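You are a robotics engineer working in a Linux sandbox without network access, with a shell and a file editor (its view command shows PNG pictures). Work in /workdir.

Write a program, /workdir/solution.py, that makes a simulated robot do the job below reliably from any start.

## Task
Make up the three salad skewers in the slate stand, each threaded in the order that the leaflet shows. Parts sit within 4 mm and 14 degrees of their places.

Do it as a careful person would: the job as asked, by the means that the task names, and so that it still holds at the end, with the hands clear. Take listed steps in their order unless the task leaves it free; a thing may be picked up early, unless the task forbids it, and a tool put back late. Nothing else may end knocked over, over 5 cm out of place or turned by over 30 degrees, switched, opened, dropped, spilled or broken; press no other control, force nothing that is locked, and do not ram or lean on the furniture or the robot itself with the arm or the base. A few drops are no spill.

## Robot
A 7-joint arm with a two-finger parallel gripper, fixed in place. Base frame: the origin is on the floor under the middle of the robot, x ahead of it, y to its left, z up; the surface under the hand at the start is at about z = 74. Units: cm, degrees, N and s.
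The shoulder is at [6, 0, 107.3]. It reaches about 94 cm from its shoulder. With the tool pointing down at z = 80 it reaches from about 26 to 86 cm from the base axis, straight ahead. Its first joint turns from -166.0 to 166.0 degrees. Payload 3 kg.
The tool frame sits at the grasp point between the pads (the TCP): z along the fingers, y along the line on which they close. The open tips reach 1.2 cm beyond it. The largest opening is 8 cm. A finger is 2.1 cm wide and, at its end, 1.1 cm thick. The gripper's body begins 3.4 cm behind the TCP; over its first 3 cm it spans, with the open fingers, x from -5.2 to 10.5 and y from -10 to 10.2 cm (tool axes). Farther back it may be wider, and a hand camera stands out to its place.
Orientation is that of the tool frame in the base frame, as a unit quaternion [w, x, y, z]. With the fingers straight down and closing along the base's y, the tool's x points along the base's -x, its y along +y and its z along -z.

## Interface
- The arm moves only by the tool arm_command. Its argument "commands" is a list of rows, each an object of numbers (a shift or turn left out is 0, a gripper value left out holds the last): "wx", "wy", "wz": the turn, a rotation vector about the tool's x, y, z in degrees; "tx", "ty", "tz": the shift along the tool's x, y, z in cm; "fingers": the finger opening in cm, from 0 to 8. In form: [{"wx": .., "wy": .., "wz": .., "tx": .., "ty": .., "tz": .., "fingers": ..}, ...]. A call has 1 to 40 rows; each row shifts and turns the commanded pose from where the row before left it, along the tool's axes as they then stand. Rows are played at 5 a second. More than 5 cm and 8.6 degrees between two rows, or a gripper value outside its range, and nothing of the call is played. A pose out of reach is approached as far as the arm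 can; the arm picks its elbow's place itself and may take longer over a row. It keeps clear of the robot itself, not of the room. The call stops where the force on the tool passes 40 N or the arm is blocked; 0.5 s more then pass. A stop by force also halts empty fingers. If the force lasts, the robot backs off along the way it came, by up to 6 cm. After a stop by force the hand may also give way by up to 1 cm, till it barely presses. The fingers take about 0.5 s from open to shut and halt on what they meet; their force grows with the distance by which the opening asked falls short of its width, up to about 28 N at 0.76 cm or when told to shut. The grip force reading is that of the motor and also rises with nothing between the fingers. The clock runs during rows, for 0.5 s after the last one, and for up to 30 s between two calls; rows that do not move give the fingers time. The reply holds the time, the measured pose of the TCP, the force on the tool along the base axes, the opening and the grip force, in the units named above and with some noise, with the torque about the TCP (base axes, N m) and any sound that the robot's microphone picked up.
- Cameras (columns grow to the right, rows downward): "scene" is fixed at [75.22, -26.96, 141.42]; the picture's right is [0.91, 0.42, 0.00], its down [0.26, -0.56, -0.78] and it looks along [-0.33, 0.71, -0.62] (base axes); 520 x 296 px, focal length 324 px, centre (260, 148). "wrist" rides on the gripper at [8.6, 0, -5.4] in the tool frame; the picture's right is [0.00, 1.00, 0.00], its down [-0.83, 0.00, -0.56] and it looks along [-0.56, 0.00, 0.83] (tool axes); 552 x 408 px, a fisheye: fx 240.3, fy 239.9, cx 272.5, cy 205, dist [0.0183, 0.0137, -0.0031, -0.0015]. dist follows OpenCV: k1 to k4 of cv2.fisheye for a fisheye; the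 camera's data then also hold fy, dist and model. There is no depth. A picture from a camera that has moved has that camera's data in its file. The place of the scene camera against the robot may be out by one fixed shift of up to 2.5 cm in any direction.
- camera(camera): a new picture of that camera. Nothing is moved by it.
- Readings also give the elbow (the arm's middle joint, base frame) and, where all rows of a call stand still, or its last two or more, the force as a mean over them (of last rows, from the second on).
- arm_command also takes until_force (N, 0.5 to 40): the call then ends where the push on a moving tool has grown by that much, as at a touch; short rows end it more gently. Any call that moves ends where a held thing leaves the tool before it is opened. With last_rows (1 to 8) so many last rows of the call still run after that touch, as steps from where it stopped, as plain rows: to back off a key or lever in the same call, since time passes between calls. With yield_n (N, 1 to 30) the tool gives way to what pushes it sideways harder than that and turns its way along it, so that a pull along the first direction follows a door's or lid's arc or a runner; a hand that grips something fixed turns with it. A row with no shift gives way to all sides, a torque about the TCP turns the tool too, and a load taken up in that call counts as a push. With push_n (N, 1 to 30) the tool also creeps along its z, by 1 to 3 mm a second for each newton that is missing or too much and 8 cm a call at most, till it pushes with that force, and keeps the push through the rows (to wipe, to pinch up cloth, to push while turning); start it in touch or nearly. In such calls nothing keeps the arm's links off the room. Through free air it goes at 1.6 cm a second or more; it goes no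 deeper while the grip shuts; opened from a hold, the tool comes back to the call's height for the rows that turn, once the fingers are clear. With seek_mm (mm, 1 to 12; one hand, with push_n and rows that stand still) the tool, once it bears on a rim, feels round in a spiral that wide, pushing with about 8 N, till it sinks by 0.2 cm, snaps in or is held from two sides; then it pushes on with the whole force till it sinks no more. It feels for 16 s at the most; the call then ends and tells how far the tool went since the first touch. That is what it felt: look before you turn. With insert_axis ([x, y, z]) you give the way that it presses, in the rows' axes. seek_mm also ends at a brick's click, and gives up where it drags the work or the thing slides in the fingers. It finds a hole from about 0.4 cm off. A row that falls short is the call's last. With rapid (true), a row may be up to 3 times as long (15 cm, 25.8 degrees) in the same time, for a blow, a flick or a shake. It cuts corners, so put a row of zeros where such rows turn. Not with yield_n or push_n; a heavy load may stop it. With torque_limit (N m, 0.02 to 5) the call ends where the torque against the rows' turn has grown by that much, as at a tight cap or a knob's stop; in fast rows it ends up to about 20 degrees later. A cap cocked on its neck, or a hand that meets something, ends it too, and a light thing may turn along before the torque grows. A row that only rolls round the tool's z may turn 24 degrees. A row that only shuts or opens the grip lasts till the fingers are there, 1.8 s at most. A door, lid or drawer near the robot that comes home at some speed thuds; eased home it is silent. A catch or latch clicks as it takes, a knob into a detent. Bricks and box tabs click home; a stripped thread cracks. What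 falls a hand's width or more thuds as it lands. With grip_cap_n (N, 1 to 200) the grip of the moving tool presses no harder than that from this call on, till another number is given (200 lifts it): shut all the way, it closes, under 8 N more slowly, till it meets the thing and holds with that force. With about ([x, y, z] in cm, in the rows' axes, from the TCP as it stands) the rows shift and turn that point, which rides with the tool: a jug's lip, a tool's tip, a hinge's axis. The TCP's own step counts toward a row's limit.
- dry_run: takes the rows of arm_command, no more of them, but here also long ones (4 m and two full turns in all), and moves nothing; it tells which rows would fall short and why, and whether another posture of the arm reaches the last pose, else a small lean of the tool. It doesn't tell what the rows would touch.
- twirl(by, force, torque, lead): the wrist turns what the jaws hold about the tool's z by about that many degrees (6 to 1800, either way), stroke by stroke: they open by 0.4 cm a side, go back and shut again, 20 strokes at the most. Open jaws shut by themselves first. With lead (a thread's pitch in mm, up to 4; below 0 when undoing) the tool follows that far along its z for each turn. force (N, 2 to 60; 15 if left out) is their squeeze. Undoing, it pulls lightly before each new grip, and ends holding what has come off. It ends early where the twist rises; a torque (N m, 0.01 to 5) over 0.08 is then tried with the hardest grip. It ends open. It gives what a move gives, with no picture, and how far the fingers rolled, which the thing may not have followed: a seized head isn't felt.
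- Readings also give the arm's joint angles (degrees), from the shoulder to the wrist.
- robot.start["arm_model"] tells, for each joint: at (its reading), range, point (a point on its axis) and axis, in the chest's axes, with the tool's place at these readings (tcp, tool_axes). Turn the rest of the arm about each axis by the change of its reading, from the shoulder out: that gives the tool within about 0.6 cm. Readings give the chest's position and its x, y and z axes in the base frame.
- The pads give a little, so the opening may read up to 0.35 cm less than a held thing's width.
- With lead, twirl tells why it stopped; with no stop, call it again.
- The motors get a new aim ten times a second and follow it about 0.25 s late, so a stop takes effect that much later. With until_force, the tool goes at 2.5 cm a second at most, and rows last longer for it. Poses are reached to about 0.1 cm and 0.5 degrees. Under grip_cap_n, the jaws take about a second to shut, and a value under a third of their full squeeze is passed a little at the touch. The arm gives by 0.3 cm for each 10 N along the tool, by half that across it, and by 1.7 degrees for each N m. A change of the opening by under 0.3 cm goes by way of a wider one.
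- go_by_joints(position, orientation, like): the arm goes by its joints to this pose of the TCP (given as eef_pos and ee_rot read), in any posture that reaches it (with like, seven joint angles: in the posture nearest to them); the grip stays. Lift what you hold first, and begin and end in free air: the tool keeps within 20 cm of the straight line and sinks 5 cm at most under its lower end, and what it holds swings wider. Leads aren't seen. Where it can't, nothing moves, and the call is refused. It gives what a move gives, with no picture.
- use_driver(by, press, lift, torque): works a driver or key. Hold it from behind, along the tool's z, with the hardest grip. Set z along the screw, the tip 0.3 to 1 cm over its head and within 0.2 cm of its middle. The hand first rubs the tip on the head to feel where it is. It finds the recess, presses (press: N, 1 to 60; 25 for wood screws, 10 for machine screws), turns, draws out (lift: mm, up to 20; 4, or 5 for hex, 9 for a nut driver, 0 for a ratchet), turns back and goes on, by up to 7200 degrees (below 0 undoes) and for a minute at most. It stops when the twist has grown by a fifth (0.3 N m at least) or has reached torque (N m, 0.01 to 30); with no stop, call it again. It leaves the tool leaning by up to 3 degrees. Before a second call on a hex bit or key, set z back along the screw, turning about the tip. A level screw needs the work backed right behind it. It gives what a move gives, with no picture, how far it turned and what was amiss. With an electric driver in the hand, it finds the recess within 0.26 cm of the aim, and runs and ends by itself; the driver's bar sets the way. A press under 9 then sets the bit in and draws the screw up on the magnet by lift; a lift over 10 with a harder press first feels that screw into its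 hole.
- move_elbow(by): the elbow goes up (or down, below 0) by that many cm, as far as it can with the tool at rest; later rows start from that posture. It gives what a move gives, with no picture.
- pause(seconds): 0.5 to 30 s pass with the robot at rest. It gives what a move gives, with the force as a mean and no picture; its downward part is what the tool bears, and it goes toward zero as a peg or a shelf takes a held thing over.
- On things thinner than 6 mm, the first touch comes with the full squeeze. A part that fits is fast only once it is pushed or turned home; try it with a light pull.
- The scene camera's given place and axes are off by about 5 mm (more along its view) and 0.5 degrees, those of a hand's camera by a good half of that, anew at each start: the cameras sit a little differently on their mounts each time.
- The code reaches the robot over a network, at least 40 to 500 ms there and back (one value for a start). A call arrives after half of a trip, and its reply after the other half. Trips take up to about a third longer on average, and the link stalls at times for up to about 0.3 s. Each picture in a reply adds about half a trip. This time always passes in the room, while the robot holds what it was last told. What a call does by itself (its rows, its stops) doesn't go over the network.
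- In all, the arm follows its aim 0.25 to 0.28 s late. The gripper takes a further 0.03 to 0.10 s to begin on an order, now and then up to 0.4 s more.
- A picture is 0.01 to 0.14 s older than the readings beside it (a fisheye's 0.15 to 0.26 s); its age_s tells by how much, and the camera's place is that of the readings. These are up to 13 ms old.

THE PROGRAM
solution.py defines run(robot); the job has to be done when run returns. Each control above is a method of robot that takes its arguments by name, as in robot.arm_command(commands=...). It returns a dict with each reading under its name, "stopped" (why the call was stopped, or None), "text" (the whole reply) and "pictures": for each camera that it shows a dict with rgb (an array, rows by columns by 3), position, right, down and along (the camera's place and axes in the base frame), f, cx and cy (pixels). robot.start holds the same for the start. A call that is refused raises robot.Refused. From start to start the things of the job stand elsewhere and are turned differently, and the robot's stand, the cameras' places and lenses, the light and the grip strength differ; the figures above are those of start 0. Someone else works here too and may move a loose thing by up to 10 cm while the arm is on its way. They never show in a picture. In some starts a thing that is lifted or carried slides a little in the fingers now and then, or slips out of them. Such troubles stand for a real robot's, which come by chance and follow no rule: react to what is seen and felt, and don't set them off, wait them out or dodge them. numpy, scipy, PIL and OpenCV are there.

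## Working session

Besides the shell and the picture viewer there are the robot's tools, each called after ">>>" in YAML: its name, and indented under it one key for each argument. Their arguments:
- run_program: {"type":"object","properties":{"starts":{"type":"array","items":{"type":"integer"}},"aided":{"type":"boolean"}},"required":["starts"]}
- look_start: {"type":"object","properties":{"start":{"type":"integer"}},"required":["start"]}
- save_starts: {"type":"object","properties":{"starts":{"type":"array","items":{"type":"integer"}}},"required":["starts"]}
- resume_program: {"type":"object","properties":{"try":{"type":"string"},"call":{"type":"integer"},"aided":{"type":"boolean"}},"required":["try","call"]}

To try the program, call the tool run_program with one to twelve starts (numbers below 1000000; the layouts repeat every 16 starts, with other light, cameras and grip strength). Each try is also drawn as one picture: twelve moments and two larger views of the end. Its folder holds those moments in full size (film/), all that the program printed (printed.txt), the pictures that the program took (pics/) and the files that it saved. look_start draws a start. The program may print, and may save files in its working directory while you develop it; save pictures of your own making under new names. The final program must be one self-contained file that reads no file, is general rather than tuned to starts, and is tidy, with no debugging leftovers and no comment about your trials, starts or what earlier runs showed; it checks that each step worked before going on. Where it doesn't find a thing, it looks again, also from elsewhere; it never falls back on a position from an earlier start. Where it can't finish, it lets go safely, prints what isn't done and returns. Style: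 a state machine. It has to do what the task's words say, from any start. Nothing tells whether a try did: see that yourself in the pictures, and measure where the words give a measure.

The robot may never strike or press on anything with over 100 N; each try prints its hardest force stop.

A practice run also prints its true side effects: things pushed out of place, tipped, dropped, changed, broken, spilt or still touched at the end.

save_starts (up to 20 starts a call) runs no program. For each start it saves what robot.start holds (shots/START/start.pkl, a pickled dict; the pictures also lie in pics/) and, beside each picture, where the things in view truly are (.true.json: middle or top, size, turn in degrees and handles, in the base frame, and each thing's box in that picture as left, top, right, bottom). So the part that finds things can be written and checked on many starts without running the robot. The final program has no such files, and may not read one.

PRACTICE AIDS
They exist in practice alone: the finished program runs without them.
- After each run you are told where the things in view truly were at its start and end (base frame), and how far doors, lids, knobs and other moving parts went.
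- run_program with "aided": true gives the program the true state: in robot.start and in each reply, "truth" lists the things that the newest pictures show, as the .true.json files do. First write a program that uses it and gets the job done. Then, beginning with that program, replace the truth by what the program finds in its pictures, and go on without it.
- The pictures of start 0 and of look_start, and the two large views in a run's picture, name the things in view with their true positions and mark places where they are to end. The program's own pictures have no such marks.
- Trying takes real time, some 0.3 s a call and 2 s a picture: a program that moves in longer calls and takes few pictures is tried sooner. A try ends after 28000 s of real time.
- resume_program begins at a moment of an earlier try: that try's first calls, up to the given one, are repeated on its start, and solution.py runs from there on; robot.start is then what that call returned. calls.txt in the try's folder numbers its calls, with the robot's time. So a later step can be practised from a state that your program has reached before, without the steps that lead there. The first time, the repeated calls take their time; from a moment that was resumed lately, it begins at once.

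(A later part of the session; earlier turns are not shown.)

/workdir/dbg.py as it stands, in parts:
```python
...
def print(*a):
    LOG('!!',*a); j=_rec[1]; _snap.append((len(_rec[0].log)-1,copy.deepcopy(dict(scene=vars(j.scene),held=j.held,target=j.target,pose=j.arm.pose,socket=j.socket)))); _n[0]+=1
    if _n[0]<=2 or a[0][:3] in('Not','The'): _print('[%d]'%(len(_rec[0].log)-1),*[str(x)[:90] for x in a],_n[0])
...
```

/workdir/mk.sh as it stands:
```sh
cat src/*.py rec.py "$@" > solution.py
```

```bash
cd /workdir && cat src/e_arm.py src/f_plan.py
```

```text
# ---------------------------------------------------------------- poses, reach and clearance
# A pose is (x, y, z, yaw, pitch): the fingers point down, the hand camera looks towards yaw,
# and pitch leans the fingers that way. Arrays of poses have one pose in a row.

SHOULDER = np.array([6.0, 0.0, 107.3])
UPPER_ARM, FOREARM = 32.7, 39.3
WRIST_BACK, WRIST_ASIDE = 20.7, 8.8
NEAREST, REACH, FULL_STRETCH = 24.0, 70.5, 72.0     # from the shoulder to the wrist
YAW_RANGE = (-95.0, 185.0)          # counted from the direction in which the arm points
CLEAR_Z = COUNTER_Z + 30.0          # at which the hand is above all things
CAMERA_PLACE = np.array([8.6, 0.0, -5.4])
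CAMERA_SIGHT = unit([-0.56, 0.0, 0.83])

BODY_BALLS = np.array(                                                  # x, y, z and radius in the tool frame
    [(0, y, -7.5, 5.3) for y in (-5.7, 5.7)] + [(0, y, -6.7, 3.3) for y in (-1.5, 0, 1.5)]      # housing
    + [(x, y, -4.4, 1.0) for x in (-1.2, 1.2) for y in (-9, -1.5, 0, 1.5, 9)]                   # its face
    + [(x, 0, z, 1.8) for x in (4, 6.3, 8.8) for z in (-5.6, -8.0)]                             # camera
    + [(-3.6, y, z, 1.8) for y in (-0.7, 0.7) for z in (-5.4, -7.5)]                            # box on its back
    + [(x, -7.5, -13, 2.6) for x in (-1.3, 1.3)] + [(0, 8.5, -11.3, 2.0)]                       # handle and plug
    + [(0, 0, z, 4.7) for z in (-12, -16, -20)])                                                # last link


def pose(position, yaw, pitch=0.0):
    position = np.asarray(position, float)
    angles = [np.broadcast_to(a, position.shape[:-1])[..., None] for a in (yaw, pitch)]
    return np.concatenate([position, *angles], -1)


def raised(poses, height):
    return poses + height * np.eye(5)[2]


def tool_axes(yaw, pitch):
    yaw, pitch = np.broadcast_arrays(np.asarray(yaw, float), np.radians(pitch))
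    y = heading(yaw + 90)
    z = heading(yaw) * np.sin(pitch)[..., None] - UP * np.cos(pitch)[..., None]
    return np.stack([np.cross(y, z), y, z], -1)


def pose_with(point, target, yaw, pitch):
    """The poses that bring a point of the tool frame to a target."""
    offset = (tool_axes(yaw, pitch) @ np.asarray(point, float)[..., None])[..., 0]
    return unwound(pose(target - offset, yaw, pitch))


def azimuth(poses):
    return np.degrees(np.arctan2(poses[..., 1] - SHOULDER[1], poses[..., 0] - SHOULDER[0]))


def unwound(poses):
    """The same poses, with the yaw at which the last joint is nearest the middle of its range."""
    middle = azimuth(poses) + np.mean(YAW_RANGE)
    return pose(poses[..., :3], middle + wrap(poses[..., 3] - middle), poses[..., 4])


def wrist_of(poses):
    """The wrist's place, and the forearm's dip below the level, with the elbow up."""
    z = tool_axes(poses[..., 3], poses[..., 4])[..., 2]
    flange = poses[..., :3] - WRIST_BACK * z
    inward = -heading(azimuth(flange))
    wrist = flange + WRIST_ASIDE * unit(inward - z * (inward * z).sum(-1, keepdims=True))
    length = norm(wrist - SHOULDER)
    cosine = (FOREARM ** 2 + length ** 2 - UPPER_ARM ** 2) / (2 * FOREARM * length)
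    dip = np.arccos(np.clip(cosine, -1, 1)) + np.arcsin((SHOULDER - wrist)[..., 2] / length)
    return wrist, np.degrees(dip) + 12


def stretch(poses):
    return norm(wrist_of(poses)[0] - SHOULDER)


def wrist_bend(poses):
    """The angle by which the hand points further down than the forearm; the wrist can flip over near 0."""
    wrist, dip = wrist_of(poses)
    z = tool_axes(poses[..., 3], poses[..., 4])[..., 2]
    return np.degrees(np.arctan2(-z[..., 2], (z * heading(azimuth(wrist))).sum(-1))) - dip


def reachable(poses):
    length, turned = stretch(poses), poses[..., 3] - azimuth(poses)
    return ((length > NEAREST) & (length < FULL_STRETCH) & (wrist_bend(poses) > 3)
            & (turned > YAW_RANGE[0]) & (turned < YAW_RANGE[1]))


def within_reach(poses, slack=1.5):
    """The same poses, moved in or out if they are at or beyond an end of the arm's reach."""
    length = stretch(poses)
    excess = length - np.clip(length, NEAREST + slack, REACH - slack)
    return pose(poses[..., :3] - 1.05 * excess[..., None] * heading(azimuth(poses)), poses[..., 3], poses[..., 4])


def looking_at(target, yaw, pitch, distance):
    return within_reach(pose_with(CAMERA_PLACE + distance * CAMERA_SIGHT, target, yaw, pitch))


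def finger_points(*openings):
    """Points on the fingers, as balls without a radius; each opening may be an array."""
    thickness = {1.2: 1.1, 0.0: 1.2, -1.5: 1.9, -3.0: 2.6}
    shut = np.array([(x, side * out * thick, z, 0.0) for side in (-1, 1) for x in (-1.05, 0, 1.05)
                     for z, thick in thickness.items() for out in (0.001, 1)])
    apart = np.sign(shut) * [0, 0.5, 0, 0]
    return np.concatenate([shut + apart * np.asarray(opening)[..., None, None] for opening in openings], -2)


def ball_clearance(centres, radii, solids, floor=COUNTER_Z):
    room = centres[..., 2] - floor - radii
    low, high = centres.reshape(-1, 3).min(0), centres.reshape(-1, 3).max(0)
    for solid in solids:
        if solid.distance((low + high) / 2) < norm(high - low) / 2 + np.max(radii) + 3:
            room = np.minimum(room, solid.distance(centres) - radii)
    return room.min(-1)


def tool_clearance(poses, balls, solids, floor=COUNTER_Z):
    """The least distance from balls (x, y, z, radius) of the tool frame to the floor and the solids."""
    centres = poses[:, None, :3] + balls[..., :3] @ tool_axes(poses[:, 3], poses[:, 4]).transpose(0, 2, 1)
    return ball_clearance(centres, balls[..., 3], solids, floor)


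def body_clearance(poses, solids):
    """The same for the gripper's body, the camera, the wrist and the forearm."""
    wrist, dip = wrist_of(poses)
    dip = np.radians(dip)[:, None]
    back = UP * np.sin(dip) - heading(azimuth(wrist)) * np.cos(dip)
    side = heading(azimuth(wrist) + 90)
    centres = np.stack([wrist + a * back + b * side for a in (0, 6, 12, 20) for b in (-7, -2.5, 2.5, 7)], 1)
    return np.minimum(tool_clearance(poses, BODY_BALLS, solids), ball_clearance(centres, 5.3, solids))


def poses_between(a, b, step, turn_step):
    """Poses from a (left out) to b; the first and the last step are short."""
    n = int(np.ceil(max(norm((b - a)[:3]) / step, norm((b - a)[3:]) / turn_step, 1e-6)))
    shares = np.r_[0.5, np.ones(n - 1), 0.5] if n > 1 else np.ones(1)
    return a + (b - a) * (np.cumsum(shares) / shares.sum())[:, None]


# ---------------------------------------------------------------- the robot

class Trouble(Exception):
    """A step did not work out."""


class Arm:
    def __init__(self, robot):
        self.robot = robot
        self.mount = np.zeros(6)
        self.read(robot.start)

    def read(self, reply):
        w, x, y, z = reply["ee_rot"]
        self.position = np.array(reply["eef_pos"], float)
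        self.axes = Rotation.from_quat([x, y, z, w]).as_matrix()
        self.gap = reply["finger_gap"]
        self.joints = np.array(reply["joint angles"], float)
        expected = azimuth(self.position) - self.joints[6]
        yaw = expected + wrap(bearing(self.axes[:, 1]) - 90 - expected)
        pitch = np.degrees(np.arctan2(self.axes[:, 2] @ heading(yaw), -self.axes[2, 2]))
        self.pose = pose(self.position, yaw, pitch)

    def play(self, rows, **options):
        """Play rows; gives the reason if they were stopped."""
        for first in range(0, len(rows), 40):
            reply = self.robot.arm_command(commands=rows[first:first + 40], **options)
            self.read(reply)
            if reply["stopped"]:
                return reply["stopped"]
        return None

    def rows_along(self, way, step=4.6, turn_step=8.0):
        rows, position, axes = [], self.position, self.axes
        for a, b in zip([self.pose, *way], way):
            for p in poses_between(a, b, step, turn_step):
                next_axes = tool_axes(p[3], p[4])
                spin = np.degrees(Rotation.from_matrix(axes.T @ next_axes).as_rotvec())
                spin *= min(1.0, 1.06 * turn_step / (norm(spin) + 1e-9))
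                values = np.r_[(p[:3] - position) @ axes, spin]
                rows.append(dict(zip(("tx", "ty", "tz", "wx", "wy", "wz"), map(float, values))))
                position, axes = p[:3], axes @ turn(spin)
        return rows

    def follow(self, way, step=4.6, opening=None):
        rows = self.rows_along(way, step) + [{"tx": 0.0}] * 2
        if opening is not None:
            rows[0]["fingers"] = float(opening)
        stopped = self.play(rows)
        if stopped:
            raise Trouble(f"a move was stopped: {stopped}")
        if norm((self.pose - way[-1]) / [1.5, 1.5, 1.5, 3, 3]) > 1:
            raise Trouble("a move fell short")

    def can_follow(self, way):
        return "would fall short" not in self.robot.dry_run(commands=self.rows_along(way, 15.0, 25.0)[:40])

    def shift(self, by, step=2.0, **options):
        """Go straight without turning; gives the reason if it was stopped."""
        n = int(np.ceil(norm(by) / step + 1e-6))
        row = dict(zip(("tx", "ty", "tz"), map(float, by @ self.axes / n)))
        return self.play([row] * n, **options)

    def rise(self, z):
        """Go straight up to a height, as far as the arm can."""
        if self.position[2] < z:
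            self.shift((z - self.position[2]) * UP)

    def raise_elbow(self):
        """Bring the elbow back on top if it has swung aside."""
        if abs(self.joints[2]) > 25:
            with contextlib.suppress(self.robot.Refused):
                self.read(self.robot.move_elbow(by=20))

    def untwist(self):
        """Take up the plain posture, high over the counter, if the wrist or the shoulder has flipped over."""
        if max(abs(self.joints[2]), abs(self.joints[4])) > 100:
            self.rise(CLEAR_Z)
            yaw = float(azimuth(self.pose))
            x, y, z, w = Rotation.from_matrix(tool_axes(yaw, 0.0)).as_quat().tolist()
            self.read(self.robot.go_by_joints(position=at_height(SHOULDER + 42 * heading(yaw), CLEAR_Z).tolist(),
                                              orientation=[w, x, y, z], like=[yaw, -15, 0, 140, 0, 55, 0]))

    def place(self, point):
        """Where a point of the tool frame is now."""
        return self.position + self.axes @ point

    def in_world(self, thing):
        return moved(thing, self.position, self.axes)

    def in_hand(self, thing):
        """A thing in the tool frame, centred between the fingers."""
        middle = (thing.middle - self.position) @ self.axes
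        return replace(thing, middle=middle * [1, 0, 1], axes=self.axes.T @ thing.axes)

    def trim(self, target, point=np.zeros(3), within=0.05):
        """Bring a point of the tool frame exactly to a target close by."""
        for _ in range(7):
            error = target - self.place(point)
            if norm(error[:2]) < within and abs(error[2]) < 2 * within:
                return
            if self.shift(error, 0.5):
                raise Trouble("the hand met something")

    def grip(self, opening, force=200):
        self.play([{"fingers": float(opening)}, {"tx": 0.0}, {"tx": 0.0}], grip_cap_n=force)

    def look(self):
        return View(self.robot.camera(camera="wrist")["pictures"]["wrist"], self.mount, self.gap)


# ---------------------------------------------------------------- what is known of the counter

class Scene:
    def __init__(self):
        self.stand = self.board = self.holder = self.leaflet = None
        self.spare = []                     # skewers in the holder
        self.planted = [None] * 3           # skewers in the stand, from the left
        self.stacks = [[], [], []]          # the pieces on each of them
        self.approved = [False] * 3         # whether each was seen to be complete and upright
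        self.loose = []                     # pieces that lie about

    def is_mapped(self):
        return all((self.stand, self.board, self.holder, self.leaflet))

    def socket(self, index):
        return replace(self.stand, top=self.stand.point((index - 1) * SOCKET_PITCH))

    def seat(self, index, name):
        """Where the next piece comes to rest on a skewer."""
        length = HANDLE_LENGTH + sum(piece.kind.height for piece in self.stacks[index]) + KINDS[name].height / 2
        return Piece(name, self.planted[index].point(length), turn(self.stand.yaw * UP))

    def is_cramped(self, piece):
        """Whether the skewers, once they stand, leave the hand little room at a loose piece."""
        return replace(self.stand, size=(2 * SOCKET_PITCH, 0.0)).outside(piece.middle) < 9.0

    def screens(self):
        """What can hide a piece that lies about."""
        blocks = [block.solid(0.3) for block in (self.stand, self.holder) if block]
        stacked = [piece.solid() for stack in self.stacks for piece in stack]
        return blocks + stacked + ([self.leaflet] if self.leaflet else [])

    def likely(self):
        """The loose pieces that are plainly there, and as many doubtful ones as are still wanted."""
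        wanted = collections.Counter(name for layer in LAYERS for name in layer)
        wanted.subtract(piece.name for stack in self.stacks for piece in stack)
        for piece in sorted(self.loose, key=lambda piece: piece.doubt):
            if piece.doubt < (0.42 if wanted[piece.name] > 0 else 0.2):
                wanted[piece.name] -= 1
                yield piece

    def things(self, without=None):
        """All that stands on the counter but the board."""
        rods = [skewer.solid() for skewer in self.spare + self.planted if skewer and skewer is not without]
        return self.screens() + rods + [piece for piece in self.likely() if piece is not without]

    def solids(self, without=None):
        return self.things(without) + ([self.board.solid(np.array([0.25, 0.25, 0.0]))] if self.board else [])

    def note(self, seen, target):
        """Take in what a close look at a target shows around it; the stand's reflection looks like an olive."""
        unconfirmed = [old for old in self.loose if old is not target]
        for piece in seen:
            same = [old for old in self.loose if old.name == piece.name and norm(old.middle - piece.middle) < 1.5]
            mirrored = piece.name == "olive" and min(self.stand.outside(piece.middle), self.holder.outside(piece.middle)) < 4
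            if not same and not mirrored and piece.doubt < 0.4:
                self.loose.append(replace(piece, tries=1))
            for old in same[:1]:
                if old in unconfirmed and old.doubt > 0 and piece.doubt < 0.3:
                    old.middle = piece.middle
            unconfirmed = [old for old in unconfirmed if old not in same]
        for old in unconfirmed:
            if norm(old.middle - target.middle) < 4 and old.doubt > 0.2:
                old.doubt += 0.1

    def make_room(self, piece):
        """Correct the rough places of neighbours that seem to overlap a measured piece."""
        for other in self.loose:
            apart, least = at_height(other.middle - piece.middle, 0), other.kind.radius + piece.kind.radius
            if other is not piece and norm(apart) < least:
                other.middle = other.middle + unit(apart) * (least - norm(apart))

    def rested(self, piece):
        """Where a measured piece is if it doesn't reach into the counter or the board."""
        points = piece.surface()
        floor = np.where(self.board.outside(points) < -0.3, self.board.top[2], COUNTER_Z)
        return piece.middle + np.clip((floor - points[:, 2]).max(), 0, 0.3) * UP

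    def spot(self, views, middle, half):
        found = spot_pieces(views, middle, self.stand.yaw, half, self.board, self.screens())
        return [Piece(name, place, doubt=1 - score) for name, place, score in found]


# ---------------------------------------------------------------- plans

YAWS = np.arange(0, 360, 15.0)
PITCHES = np.arange(-50, 31, 5.0)   # at which the fingertips reach the counter before the body does
THREADING_PITCH = (-26.0, 6.0)      # at which the camera sees both the held piece's bore and the rod
RIGHTS_ITSELF = 14.0                # a piece that is set down leaning by no more than this


def route(here, goal, solids, load):
    """Up, across and down, as low as is clear; None if there is no such way."""
    for z in np.arange(max(here[2], goal[2]), 114, 2.0):
        a, b = (within_reach(raised(p, z - p[2]), 0) for p in (here, goal))
        line = np.linspace(a, b, 9)
        direct = np.allclose(within_reach(line, 0), line, atol=0.2) and wrist_bend(line).min() > 2
        way = [a, b] if direct else [a, *within_reach(pose(line[::2, :3], line[::2, 3]), 4), b]
        path = np.vstack([way[0], *(poses_between(p, q, 1.5, 6) for p, q in zip(way, way[1:]))])
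        if min(body_clearance(path, solids).min(), tool_clearance(path, load, solids).min()) > 1.2:
            return [p for p, q in zip(way + [goal], [here] + way) if norm(p - q) > 0.01] or [goal]
    return None


def strain(poses, here, solids):
    """The cost of poses for long turns, tight room and a stretched arm; infinite where they are no good."""
    room, length = body_clearance(poses, solids), stretch(poses)
    cost = (np.abs(poses[:, 3] - here[3]) / 200 + 2 * ramp(room, 2.0, 0.3) + 60 * ramp(room, 0.3, -0.1)
            + ramp(wrist_bend(poses), 15, 3) + ramp(length, REACH - 3, REACH) + 8 * ramp(length, REACH, FULL_STRETCH))
    return np.where(reachable(poses) & (room > -0.1), cost, np.inf)


def ranked(poses, costs, count=8):
    """The indices of the cheapest poses that differ from each other."""
    costs, best = costs.copy(), []
    while len(best) < count and len(costs) and np.isfinite(costs.min()):
        best.append(costs.argmin())
        costs[norm((poses - poses[best[-1]]) / [3, 3, 3, 10, 4]) < 1] = np.inf
    return best


def lookouts(scene, here, target, taken):
    """Poses for a close look at a target, best first, from other sides than the views taken."""
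    poses = np.vstack([looking_at(target, YAWS, pitch, distance)
                       for pitch, distance in ((20, 15), (5, 13), (-10, 15), (-25, 15), (20, 24), (0, 26), (-20, 26))])
    axes = tool_axes(poses[:, 3], poses[:, 4])
    eyes = poses[:, :3] + axes @ CAMERA_PLACE
    sight = unit(target - eyes)
    steepness = 0.78 if len(taken) < 2 else 0.62
    cost = strain(poses, here, scene.solids()) + norm(target - eyes) / 4 + 10 * np.abs(sight[:, 2] + steepness)
    if taken:
        sides = np.array([bearing(target - view.origin) for view in taken])
        apart = np.abs(wrap(np.degrees(np.arctan2(sight[:, 1], sight[:, 0]))[:, None] - sides)).min(1)
        cost += np.where(apart < 90, ((90 - apart) / 30) ** 2, (apart - 90) / 20)
    hidden = [any(screen.hides(target - 0.7 * UP, eye) for screen in scene.screens()) for eye in eyes]
    clear = (tool_clearance(poses, finger_points(8), scene.solids()) > 1.5) & (body_clearance(poses, scene.solids()) > 1.5)
    seen_at = (sight[:, None] @ axes)[:, 0]
    off_centre = np.degrees(norm(seen_at - CAMERA_SIGHT))
    cost[~clear | (seen_at[:, 0] < -0.68) | (off_centre > 28)] = np.inf
    return poses[ranked(poses, cost + off_centre / 15 + 10 * np.array(hidden))]


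@dataclass
class Grasp:
    pose: np.ndarray
    opening: float
    put_pitch: float        # at which the piece is set down first; NaN if it can go straight to its skewer
    square: bool            # if not, the piece will turn between the fingers


def fingertip_drop(pitch):
    """How far the fingertips reach below the TCP."""
    return 1.2 * np.cos(np.radians(pitch)) + 1.05 * np.abs(np.sin(np.radians(pitch)))


def grasp_yaws(piece):
    """Yaws for a grasp, and by how much the fingers are then askew to the piece's flat faces."""
    yaws = np.arange(0, 360, 5.0)
    if piece.kind.shape == "cube":
        return bearing(piece.axes[:, np.abs(piece.axes[2]).argmin()]) + yaws, np.abs(wrap(yaws, 90))
    if piece.tilt < 8:
        return yaws, 0 * yaws
    return bearing(piece.bore) + yaws, np.abs(wrap(yaws, 90)) * (piece.kind.shape == "disc")


def grasps(scene, here, piece):
    """Ways to take a piece, best first: to thread it, to set it upright, or only to get it into the open."""
    kind = piece.kind
    has_flanks = kind.shape == "cube" or (kind.shape == "disc" and piece.tilt < 8)
    deepest = 0.65 + kind.height / 2 if has_flanks else 1.0
    yaws, askews = grasp_yaws(piece)
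    side, play, pitch, x, z = combinations(np.flatnonzero(askews <= 30), (1.2, 0.6), PITCHES, span(0.6, 0.2),
                                           np.arange(0, deepest + 0.01, 0.1))
    yaw, askew, width = yaws[side], askews[side], piece.width(heading(yaws + 90))[side]
    place = np.stack([x, 0 * x, z], -1)
    poses = pose_with(place, piece.middle, yaw, pitch)
    bore = piece.bore @ tool_axes(yaw, pitch)
    put = np.clip(upright_pitch(bore), PITCHES[0], PITCHES[-1])
    down = tool_axes(yaw, put)[:, 2]
    lean = np.degrees(np.arccos(np.minimum(np.abs((down * bore).sum(1)), 1)))
    fall = fingertip_drop(put) + 0.1 - kind.height / 2 + (down * place).sum(1)
    square = (askew == 0) & (width < 2 * kind.radius + 0.25)
    direct = square & (piece.tilt < 8) & (pitch > THREADING_PITCH[0]) & (pitch < THREADING_PITCH[1])
    rights = square & (lean < RIGHTS_ITSELF)
    put = np.select([direct, rights], [np.nan, put], pitch)
    cost = np.select([direct, rights], [np.abs(pitch + 5) / 15, 8 + lean / 3 + 8 * np.maximum(fall, 0)],
                     24 + np.abs(pitch) / 15 + askew / 3 + 6 * ~square)
    cost += 2 * (z + np.abs(x) - play) + 6 * np.maximum(z - 1, 0) + 6 * np.maximum(np.abs(x) - 0.4, 0)
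    cost += np.abs(poses[:, 3] - here[3]) / 200
    usable = reachable(poses) & (poses[:, 2] - fingertip_drop(pitch) > piece.surface()[:, 2].min() - 0.1)

    things, solids = scene.things(without=piece), scene.solids(without=piece)
    totals = np.full(len(cost), np.inf)
    order = np.flatnonzero(usable)[cost[usable].argsort()]
    for first in range(0, len(order), 500):
        part = order[first:first + 500]
        if cost[part[0]] > totals.min() + 1:
            break
        fingers = finger_points(width[part], width[part] + play[part])
        free = tool_clearance(poses[part], fingers, solids) > 0.12
        if free.any():
            part, aside = part[free], tool_clearance(poses[part[free]], fingers[free], things, floor=0.0)
            totals[part] = cost[part] + 5 * ramp(aside, 1.0, 0.1) + strain(poses[part], here, solids)
    return [Grasp(poses[i], width[i] + play[i], put[i], square[i]) for i in ranked(poses, totals)]


def resting_poses(scene, here, held, pitch):
    """Poses that set a held piece down on an open part of the board, best first."""
    u, v, yaw = combinations(span(10, 2.5), span(10, 2.5), YAWS)
    spots = scene.board.point(u[:, None], v[:, None])
    piece = moved(held, np.zeros(3), tool_axes(0.0, pitch))
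    poses = pose_with(held.middle, spots, yaw, pitch)
    poses[:, 2] = scene.board.top[2] + max(-piece.surface()[:, 2].min(), fingertip_drop(pitch) + 0.05)
    room = ball_clearance(spots[:, None] + UP, 0.0, scene.things(), floor=0.0)
    cost = (strain(poses, here, scene.solids()) + 6 * ramp(room, 7, 2) + ramp(scene.board.outside(spots), -8, -4)
            + np.abs(norm((spots - SHOULDER)[:, :2]) - 55) / 6)
    cost[tool_clearance(poses, finger_points(2, 6), scene.things(), floor=0.0) < 1.0] = np.inf
    if piece.tilt > RIGHTS_ITSELF:          # it will still lie, so there must be room to tip it up afterwards
        tipping = [pose_with(0.6 * UP, spots + UP, yaw + bearing(piece.bore) + side, steep)
                   for side in (0, 180) for steep in PITCHES[[0, -1]]]
        cost += np.min([strain(grips, here, scene.solids()) for grips in tipping], 0).clip(max=20)
    return poses[ranked(poses, cost)]


def threading_depth(scene, level, seat):
    """How far a piece can be led down from the pose at which its lower face is level with the tip."""
    depths = np.arange(seat.kind.height + 0.8, TIP_Z - seat.middle[2] + seat.kind.height / 2 - 0.3, 0.1)
    clear = body_clearance(np.array([raised(level, -depth) for depth in depths]), scene.solids()) > 0.3
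    return depths[max(np.cumprod(clear).sum() - 1, 0)]
```

```bash
cd /workdir && cat src/g_job.py
```

```text
# ---------------------------------------------------------------- the job

FOOD_GRIP = 10                      # N
TOUCH = 2.5                         # N
EMPTY_GAP = 0.08                    # fingers that shut further hold nothing
MOST_LEAN = 0.25                    # of a finished skewer's top piece from its socket
MOST_TROUBLES = 10                  # on the way to one skewer or piece
MOST_STATES = 400
STAND_LOOKS = ((-80, 0, 25.5), (-40, -30, 25), (0, -25, 25), (70, -10, 25), (130, 0, 25.5))    # yaw, pitch, distance
SURVEY_LOOKS = ((-19, 0, 97, 70, 0), (-22, 4, 97, 0, 0), (-14, -3, 97, 0, 0), (0, 8, 100, 0, -10),
                (16, -2, 100, 0, 0), (18, 12, 100, 0, -10), (34, 10, 100, 0, -10), (34, -4, 100, 0, 0),
                (46, 4, 100, 0, -10))                           # along and across the stand, z, yaw, pitch
SOCKET_SEARCH = ((0, 0, 0), (0.15, 0, 0), (-0.15, 0, 0), (0, 0.14, 0), (0, -0.14, 0), (0.15, 0.14, 0),
                 (0.15, -0.14, 0), (-0.15, 0.14, 0), (-0.15, -0.14, 0), (0.3, 0, 0), (-0.3, 0, 0), (0, 0, 10),
                 (0, 0, -10), (0, 0, 20), (0, 0, -20), (0.45, 0, 0), (-0.45, 0, 0))
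BORE_SEARCH = ((0, 0, 0), (0.17, 0, 0), (-0.17, 0, 0), (0, 0.15, 0), (0, -0.15, 0), (0.34, 0, 0),
               (-0.34, 0, 0))                                   # both: shift ahead, shift to the left, twist
ROD_IN_VIEW = np.array([1.5, 0.0, 4.5])                         # a tip's place in the tool frame for a look


class Job:
    """A state machine: each state is a method that gives the next state, or raises Trouble."""

    def __init__(self, robot):
        self.robot = robot
        self.arm = Arm(robot)
        self.scene = Scene()
        self.socket = 0             # that is worked on
        self.target = None          # the piece that is worked on
        self.held = None            # a piece or a skewer, in the tool frame
        self.put_pitch = 0.0        # at which the held piece can be set down
        self.slot = None            # of the holder, from which the held skewer came
        self.troubles = 0

    def run(self):
        state = self.find_stand
        for _ in range(MOST_STATES):
            try:
                state = state()
            except (Trouble, self.robot.Refused) as trouble:
                print(f"{state.__name__}: {trouble}")
                self.troubles += 1
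                state = self.recover
            if state is None or self.troubles > MOST_TROUBLES + (3 if self.held else 0):
                break
        self.finish()

    # ------------------------------------------------------------ moving and looking

    def go(self, goals, above=0.0, openings=None):
        """Go to the first of these poses that the arm can reach, or stop above it; gives its index."""
        arm = self.arm
        arm.raise_elbow()
        for index, goal in enumerate(goals):
            opening = None if openings is None else openings[index]
            load = finger_points(arm.gap, opening or arm.gap)
            if self.held:
                load = np.vstack([load, self.held.balls()])
            way = route(arm.pose, raised(goal, above), self.scene.solids(), load)
            if way and arm.can_follow(way + [goal]):
                arm.follow(way, opening=opening)
                return index
        raise Trouble("no free way for the arm")

    def look_from(self, goals):
        self.go(goals, openings=None if self.held else [8.0] * len(goals))
        return self.arm.look()

    def free_poses(self, poses, extra_cost=0.0):
        return poses[ranked(poses, strain(poses, self.arm.pose, self.scene.solids()) + extra_cost)]

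    def rod_views(self, skewer, row_yaw, pitches, variation):
        """Two views of a standing skewer: first slantwise, then square to its row."""
        for sides in (np.array([35, 145, 215, 325]) + variation, np.array([90, 270])):
            yaw, pitch = combinations(row_yaw + sides, np.array(pitches, float))
            wanted = pose_with(ROD_IN_VIEW, skewer.tip, yaw, pitch)
            poses = within_reach(wanted)
            cost = np.abs(pitch) / 15 + norm(poses - wanted) + np.abs(wrap(yaw - azimuth(poses))) / 100
            yield self.look_from(self.free_poses(poses, cost))

    def look_at_rod(self, skewer, row_yaw, stack=(), pitches=(0, -15, 15)):
        """Measure a standing skewer with a stack of pieces on it; gives it, or None, and the last view."""
        bare_from = HANDLE_LENGTH + 0.4 + sum(piece.kind.height for piece in stack)
        stacked = [piece.solid() for pieces in self.scene.stacks for piece in pieces]
        for variation in (0, -25):
            views, screens = [], []
            for view in self.rod_views(skewer, row_yaw, pitches, variation):
                views.append(view)
                screens.append(stacked + ([self.arm.in_world(self.held).solid()] if self.held else []))
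            measured = measure_skewer(views, skewer, bare_from, screens) or skewer_through(views, skewer, stack)
            if measured:
                break
        return measured, views[-1]

    def lower(self, depth, step):
        """Go down till the hand rests on something; gives how far it went."""
        start = self.arm.position[2]
        for _ in range(5):
            z = self.arm.position[2]
            rest = z - (start - depth)
            if rest < 0.2 or not self.arm.shift(-rest * UP, step, until_force=TOUCH) or z - self.arm.position[2] < 0.12:
                break
        return start - self.arm.position[2]

    def lower_to(self, goal, step):
        """Go down to a pose from above it; gives how far short of it the hand stays."""
        self.arm.trim(at_height(goal, self.arm.position[2]), within=0.08)
        depth = self.arm.position[2] - goal[2]
        return depth - self.lower(depth, step)

    def feel_in(self, point, target, pitch, hops, hover, depth, enough):
        """Lower a point of the held thing onto a target, hop by hop, till it sinks in; tells whether it did."""
        yaw = self.arm.pose[3]
        for ahead, left, twist in hops:
            aim = target + hover * UP + ahead * heading(yaw) + left * heading(yaw + 90)
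            self.arm.follow([pose_with(point, aim, yaw + twist, pitch)], step=1.0)
            self.arm.trim(aim, point)
            sunk = self.lower(hover + depth, 0.17) - hover
            LOG("feel", float(ahead), float(left), float(twist), sunk, depth)
            if sunk > enough:
                self.arm.trim(at_height(aim, self.arm.place(point)[2]), point, within=0.1)
                return True
            self.lift(sunk + hover)
            if sunk < -0.7:
                raise Trouble("the held thing touches too early")
        return False

    def hover_skewer(self, slot):
        """Bring the held skewer upright over a slot, with its handle along it; gives the hand's pitch."""
        pitch = upright_pitch(self.held.axes[:, 2])
        yaws = slot.yaw - bearing(tool_axes(0.0, pitch) @ self.held.axes[:, 0]) + np.array([0, 180])
        if self.troubles:
            self.go(self.free_poses(pose_with(self.held.foot, slot.point(0, 2), yaws, pitch)), above=6.0)
            self.feel_slide(slot.top[2])
        self.go(self.free_poses(pose_with(self.held.foot, slot.top, yaws, pitch)), above=6.0)
        return pitch

    def feel_slide(self, level):
        """Touch down on a level surface to learn how far the skewer has slid in the fingers."""
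        sunk = self.lower(self.arm.place(self.held.foot)[2] - level + 1.0, 0.17)
        slide = self.arm.place(self.held.foot)[2] - level
        LOG("slide", float(slide))
        self.held = replace(self.held, middle=self.held.middle - slide * self.held.axes[:, 2])
        self.lift(sunk)

    def stick_in(self, slot, pitch):
        if not self.feel_in(self.held.foot, slot.top, pitch, SOCKET_SEARCH, 3.0, slot.top[2] - FOOT_Z, enough=1.1):
            raise Trouble("the handle doesn't find its slot")
        self.let_go(2.5, 5.0)

    def lift(self, height):
        self.arm.follow([raised(self.arm.pose, height)], step=1.5)

    def let_go(self, opening, height):
        self.arm.grip(opening, FOOD_GRIP)
        self.held = None
        self.lift(height)

    # ------------------------------------------------------------ states: finding the things

    def wide_views(self):
        yield self.arm.look()
        yield View(self.robot.camera(camera="scene")["pictures"]["scene"])
        for yaw in (45, 70, 20, 95, -5, -30, -55, -80):
            yield self.look_from([pose(at_height(45 * heading(yaw), CLEAR_Z), yaw)])

    def find_stand(self):
        z = COUNTER_Z + PLATE_HEIGHT
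        stand = next(filter(None, (find_stand(view, z) for view in self.wide_views())), None)
        if not stand:
            raise Trouble("the stand doesn't show")
        front = stand.yaw + 90 + 5 * self.troubles
        views = [self.look_from([looking_at(stand.top, front, 0, 30)])]
        stand = find_stand(views[0], z) or stand
        for yaw, pitch, distance in STAND_LOOKS:
            views.append(self.look_from([looking_at(stand.top, front + yaw, pitch, distance)]))
        result = calibrate(views, stand)
        if not result:
            raise Trouble("the stand's sockets don't show plainly")
        self.arm.mount, self.scene.stand = result
        return self.survey

    def survey(self):
        scene, stand = self.scene, self.scene.stand
        front = stand.yaw + 90 + 5 * self.troubles
        views = [self.look_from([within_reach(unwound(pose(at_height(stand.point(u, v), z), front + yaw, pitch)))])
                 for u, v, z, yaw, pitch in SURVEY_LOOKS]
        if None in scene.planted:
            scene.holder = find_block(views[:4], stand.point(-23, 5), stand.yaw + 90, (14, 14, 90), HOLDER_SIZE)
            scene.spare = [Skewer.standing(scene.holder.point(k * HOLDER_PITCH), scene.holder.along)
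                           for k in (-1, 0, 1) if scene.holder]
        scene.leaflet = find_leaflet(views[1:2] + views[3:6], stand.point(9, 29), stand.yaw) or scene.leaflet
        scene.board = find_block(views[2:], stand.point(33, 4), stand.yaw, (13, 13, 30), BOARD_SIZE) or scene.board
        if not scene.is_mapped():
            raise Trouble("the holder, the leaflet or the board doesn't show")
        scene.loose = scene.spot(views, stand.point(15, 13), (50, 29))
        LOG("survey", [(piece.name, round(piece.doubt, 2)) for piece in scene.loose])
        return self.choose

    def choose(self):
        scene = self.scene
        cramped = [piece for piece in scene.likely() if scene.is_cramped(piece) and not piece.tries]
        if cramped and not any(scene.planted) and self.troubles < 4:
            self.target = cramped[0]        # goes onto the board before any skewer is in the way
            return self.find_piece
        if None in scene.planted:
            self.socket = scene.planted.index(None)
            return self.take_skewer
        heights = [len(stack) for stack in scene.stacks]
        if min(heights) < len(LAYERS):
            self.socket = heights.index(min(heights))
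            name = LAYERS[min(heights)][self.socket]
            candidates = [piece for piece in scene.loose if piece.name == name]
            if not candidates:
                raise Trouble(f"no {name} is in sight")
            self.target = min(candidates, key=lambda piece: piece.doubt + 0.2 * piece.tries)
            return self.find_piece
        if False in scene.approved:
            self.socket = scene.approved.index(False)
            return self.inspect
        return None

    # ------------------------------------------------------------ states: a skewer

    def take_skewer(self):
        arm, scene = self.arm, self.scene
        if not scene.spare:
            raise Trouble("no skewer shows in the holder")
        guess = min(scene.spare, key=lambda skewer: norm(skewer.tip - SHOULDER))
        skewer, _ = self.look_at_rod(guess, scene.holder.yaw)
        if not skewer:
            scene.spare.remove(guess)
            return self.take_skewer
        yaw, pitch, depth = combinations(scene.holder.yaw + ROD_FACETS, np.arange(-35, 11, 5.0), (2.6, 2.1, 1.6))
        poses = pose_with(np.zeros(3), skewer.point(SKEWER_LENGTH - depth[:, None]), yaw, pitch)
        poses = self.free_poses(poses, np.abs(pitch) / 10 - 3 * depth)
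        goal = poses[self.go(poses, above=4.0, openings=[2.0] * len(poses))]
        if self.lower_to(goal, 0.5) > 0.4:
            raise Trouble("the hand met something over the holder")
        arm.trim(goal[:3])
        arm.grip(0.0)
        scene.spare.remove(guess)
        if not EMPTY_GAP < arm.gap < 0.6:
            raise Trouble("the fingers missed the skewer")
        self.held, self.slot = arm.in_hand(skewer), replace(scene.holder, top=at_height(skewer.foot, scene.holder.top[2]))
        self.lift(6.5)
        return self.plant_skewer

    def plant_skewer(self):
        arm, socket = self.arm, self.scene.socket(self.socket)
        pitch = self.hover_skewer(socket)
        view = arm.look()
        pixel = plate_pixel(view, self.scene.stand, self.socket)
        if pixel is None or norm(view.on_level(pixel, socket.top[2]) - socket.top) > 0.3:
            raise Trouble("the socket isn't where it was")
        held = measure_held_skewer(view.relative_to(arm.position, arm.axes), self.held)
        if not held:
            raise Trouble("the held skewer doesn't show")
        LOG("skewer", self.held.foot, held.foot - self.held.foot, held.tip - self.held.tip)
        self.held = held
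        self.stick_in(socket, pitch)
        return self.check_skewer

    def return_skewer(self):
        self.stick_in(self.slot, self.hover_skewer(self.slot))
        return self.survey if any(self.scene.planted) else self.find_stand

    def check_skewer(self):
        scene = self.scene
        scene.planted[self.socket] = Skewer.standing(scene.socket(self.socket).top, scene.stand.along)
        scene.planted[self.socket], _ = self.look_at_rod(scene.planted[self.socket], scene.stand.yaw)
        if not scene.planted[self.socket]:
            raise Trouble("the skewer doesn't stand in its socket")
        self.troubles = 0
        return self.choose

    # ------------------------------------------------------------ states: a piece

    def find_piece(self):
        scene, guess = self.scene, self.target
        guess.tries += 1
        views = []
        for count in (2, 4):
            while len(views) < count:
                views.append(self.look_from(lookouts(scene, self.arm.pose, guess.middle, views)))
            seen = scene.spot(views, guess.middle, (12, 12))
            near = [piece for piece in seen if piece.name == guess.name and norm(piece.middle - guess.middle) < 2]
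            piece = near and measure_upright(views, guess.name, near[0].middle)
            if piece or not near:
                break
        else:
            piece = measure_tilted(views, guess.name, near[0].middle)
        scene.note(seen, guess)
        if not near:
            scene.loose.remove(guess)
            LOG("gone", guess.name, guess.middle)
            return self.choose
        if not piece:
            raise Trouble(f"can't tell how the {guess.name} lies")
        guess.middle, guess.axes, guess.doubt = scene.rested(piece), piece.axes, 0.0
        scene.make_room(guess)
        LOG("piece", guess.name, guess.middle, guess.tilt, len(views), bore_evidence(views, piece))
        return self.take_piece

    def take_piece(self):
        arm, scene, piece = self.arm, self.scene, self.target
        options = grasps(scene, arm.pose, piece)
        grasp = options[self.go([g.pose for g in options], above=4.0, openings=[g.opening for g in options])]
        LOG("grasp", grasp.pose, grasp.opening, grasp.put_pitch)
        view = arm.look()
        if outline_match(view, piece, edge_pixels(view, piece, 0.35), within=5) < 0.4:
            raise Trouble(f"the {piece.name} has moved")
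        if self.lower_to(grasp.pose, 0.4) > 0.3:
            raise Trouble(f"the fingers met something beside the {piece.name}")
        held = arm.in_hand(piece)
        arm.grip(0.0, FOOD_GRIP)
        if not (-0.5 if grasp.square else -1.4) < arm.gap - held.width(np.eye(3)[1]) < 0.3 or arm.gap < 0.8:
            arm.grip(grasp.opening, FOOD_GRIP)
            raise Trouble(f"the fingers missed the {piece.name}")
        self.held, self.put_pitch = held, grasp.put_pitch
        scene.loose.remove(piece)
        self.lift(3.0)
        return self.thread if np.isnan(grasp.put_pitch) and all(scene.planted) else self.set_down

    def set_down(self):
        arm, scene = self.arm, self.scene
        pitch = upright_pitch(self.held.bore) if np.isnan(self.put_pitch) else self.put_pitch
        poses = resting_poses(scene, arm.pose, self.held, pitch)
        goal = poses[self.go(poses, above=3.0)]
        LOG("put", goal)
        if self.lower_to(goal, 0.25) > 1.0:
            scene.loose.append(replace(arm.in_world(self.held), middle=at_height(goal, scene.board.top[2] + 1)))
            raise Trouble("the board isn't clear there")
        self.target = arm.in_world(self.held)
        scene.loose.append(self.target)
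        self.let_go(arm.gap + 1.5, 4.0)
        if self.target.tries > 6:
            raise Trouble(f"the {self.target.name} won't stand upright")
        return self.find_piece if all(scene.planted) else self.choose

    def thread(self):
        arm, scene, socket = self.arm, self.scene, self.socket
        name, height = self.held.name, self.held.kind.height
        skewer, view = self.look_at_rod(scene.planted[socket], scene.stand.yaw, scene.stacks[socket],
                                        pitches=[upright_pitch(self.held.bore)])
        held = measure_held(view.relative_to(arm.position, arm.axes), self.held)
        if not skewer or not held:
            raise Trouble(f"the rod or the held {name} doesn't show")
        LOG("rod", skewer.tip - scene.socket(socket).top, "held", self.held.middle, held.middle - self.held.middle, np.degrees(Rotation.from_matrix(held.axes @ self.held.axes.T).as_rotvec()))
        scene.planted[socket], self.held = skewer, held
        mouth, pitch = held.middle + held.bore * height / 2, upright_pitch(held.bore)
        depth = threading_depth(scene, pose_with(mouth, skewer.tip, arm.pose[3], pitch), scene.seat(socket, name))
        if not self.feel_in(mouth, skewer.tip, pitch, BORE_SEARCH, 1.3, depth, enough=height):
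            raise Trouble(f"the tip doesn't find the bore of the {name}")
        self.target = held
        self.let_go(arm.gap + 2.0, TIP_Z + 4 - arm.position[2])
        return self.check_piece

    def check_piece(self):
        scene = self.scene
        seat = scene.seat(self.socket, self.target.name)
        share = coverage(self.arm.look(), seat)
        LOG("check", share)
        if share < 0.5:
            views = self.rod_views(scene.planted[self.socket], scene.stand.yaw, (0, -15, 15), 0)
            if min([coverage(view, seat) for view in views]) < 0.4:
                raise Trouble(f"the {seat.name} isn't on its skewer")
        scene.stacks[self.socket].append(seat)
        self.troubles = 0
        return self.choose

    # ------------------------------------------------------------ states: a finished skewer

    def inspect(self):
        """The top piece is at its height only if all below it are there, and over the socket only if the rod is upright."""
        scene, socket = self.scene, self.scene.socket(self.socket)
        top, skewer = scene.stacks[self.socket][-1], scene.planted[self.socket]
        views = list(self.rod_views(skewer, socket.yaw, (0, -15, 15), -10 * (self.troubles % 3)))
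        top = measure_upright(views, top.name, top.middle, with_bore=False)
        if not top or abs(top.middle[2] - scene.stacks[self.socket][-1].middle[2]) > 0.5:
            raise Trouble("the top piece isn't at its height")
        lean = (top.middle - socket.top) @ socket.across
        LOG("inspect", top.name, float((top.middle - socket.top) @ socket.along), float(lean), float(top.middle[2] - scene.stacks[self.socket][-1].middle[2]))
        if abs(lean) > MOST_LEAN + 0.03 * self.troubles:
            self.troubles += 1
            return self.straighten
        scene.approved[self.socket] = True
        self.troubles = 0
        return self.choose

    def straighten(self):
        """Pinch the tip of a skewer that leans in its socket, so that it stands on its handle again."""
        socket = self.scene.socket(self.socket)
        tip = at_height(socket.top, TIP_Z - 0.2)
        poses = self.free_poses(pose_with(np.zeros(3), tip, socket.yaw + ROD_FACETS, 0.0))
        goal = poses[self.go(poses, above=3.5, openings=[3.5] * len(poses))]
        if self.lower_to(goal, 0.4) > 0.4:
            raise Trouble("the hand met something over the skewer")
        self.arm.trim(goal[:3])
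        self.arm.grip(0.0, FOOD_GRIP / 2)
        self.let_go(2.5, 4.0)
        return self.inspect

    # ------------------------------------------------------------ after a trouble, and the end

    def recover(self):
        arm, scene = self.arm, self.scene
        arm.play([{"tx": 0.0}] * 5)
        slipped = self.held and arm.gap < EMPTY_GAP
        if slipped or not self.held and arm.gap < 1:
            self.held = None
            arm.grip(2.5)
        arm.rise(TIP_Z + 4)
        arm.untwist()
        if isinstance(self.held, Skewer):
            return self.plant_skewer if self.troubles % 2 else self.return_skewer
        if self.held:
            return self.set_down
        if not scene.stand:
            return self.find_stand
        return self.survey if slipped or self.troubles % 2 == 0 or not scene.is_mapped() else self.choose

    def finish(self):
        with contextlib.suppress(Trouble, self.robot.Refused):
            if self.held:
                self.lower(self.arm.position[2] - COUNTER_Z, 0.5)
                self.arm.grip(min(self.arm.gap + 2.0, 8.0))
            self.arm.rise(CLEAR_Z)
        for index, side in enumerate(("left", "middle", "right")):
            missing = ["the skewer"] * (not self.scene.planted[index])
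            missing += [layer[index] for layer in LAYERS[len(self.scene.stacks[index]):]]
            if missing:
                print(f"Not done: the {side} socket lacks {', '.join(missing)}.")
            elif not self.scene.approved[index]:
                print(f"Not done: the {side} skewer could not be confirmed complete and upright.")
        if all(self.scene.approved):
            print("The three skewers are made up.")


def run(robot):
    Job(robot).run()
```

```bash
cd /workdir && sh mk.sh dbg.py && python -c "import solution; print('ok')" && cat dbg.py rec.py && df -h /workdir | tail -1
```

```text
ok


np.set_printoptions(precision=2,suppress=True,linewidth=200)
_n=[0]; _lines=[]; _rec=[None,None]; _snap=[]
def LOG(*a):
    r=_rec[0]
    _lines.append('[%d p%d] '%(len(r.log)-1,sum(l[0]=='camera' for l in r.log))+' '.join('%.2f'%x if isinstance(x,float) else str(x) for x in a))
_print=print
def print(*a):
    LOG('!!',*a); j=_rec[1]; _snap.append((len(_rec[0].log)-1,copy.deepcopy(dict(scene=vars(j.scene),held=j.held,target=j.target,pose=j.arm.pose,socket=j.socket)))); _n[0]+=1
    if _n[0]<=2 or a[0][:3] in('Not','The'): _print('[%d]'%(len(_rec[0].log)-1),*[str(x)[:90] for x in a],_n[0])
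def run(robot):
    import traceback
    robot=Recorder(robot); _rec[0]=robot
    job=Job(robot); _rec[1]=job
    try: job.run()
    except Exception: _print(traceback.format_exc()[-1500:])
    open('dbg.txt','w').write('\n'.join(_lines)+'\n'); robot.save()
    sc=job.scene
    def plain(x):
        if isinstance(x,(Piece,Skewer,Block,Solid)): return ('@',type(x).__name__,{k:plain(v) for k,v in vars(x).items()})
        if isinstance(x,dict): return {k:plain(v) for k,v in x.items()}
        if isinstance(x,list): return [plain(v) for v in x]
        return x
    _pickle.dump({i:plain(d) for i,d in _snap},open('snap.pkl','wb'))
    _pickle.dump(dict(mount=job.arm.mount,blocks=[b and (b.top,b.yaw) for b in (sc.stand,sc.board,sc.holder)]),open('meta.pkl','wb'))


import pickle as _pickle
class Recorder:
    def __init__(s, robot):
        s._r=robot; s.start=robot.start; s.Refused=robot.Refused; s.log=[('start',{},s._strip(robot.start))]; s.truth=robot.start.get('truth'); s.last=robot.start
    def _strip(s,rep):
        return dict(rep)
    def __getattr__(s,name):
        f=getattr(s._r,name)
        def call(**k):
            rep=f(**k); s.log.append((name,k,s._strip(rep))); s.last=rep
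            if rep.get('truth') is not None: s.truth=rep['truth']
            return rep
        return call
    def save(s):
        out=[]
        for n,k,rep in s.log:
            rep=dict(rep); rep['pictures']={c:{a:b for a,b in p.items() if a!='rgb'} for c,p in (rep.get('pictures') or {}).items()}
            out.append((n,k,rep))
        _pickle.dump(out,open('log.pkl','wb'))
/dev/vda        252G  2.2G   79G   3% /
```

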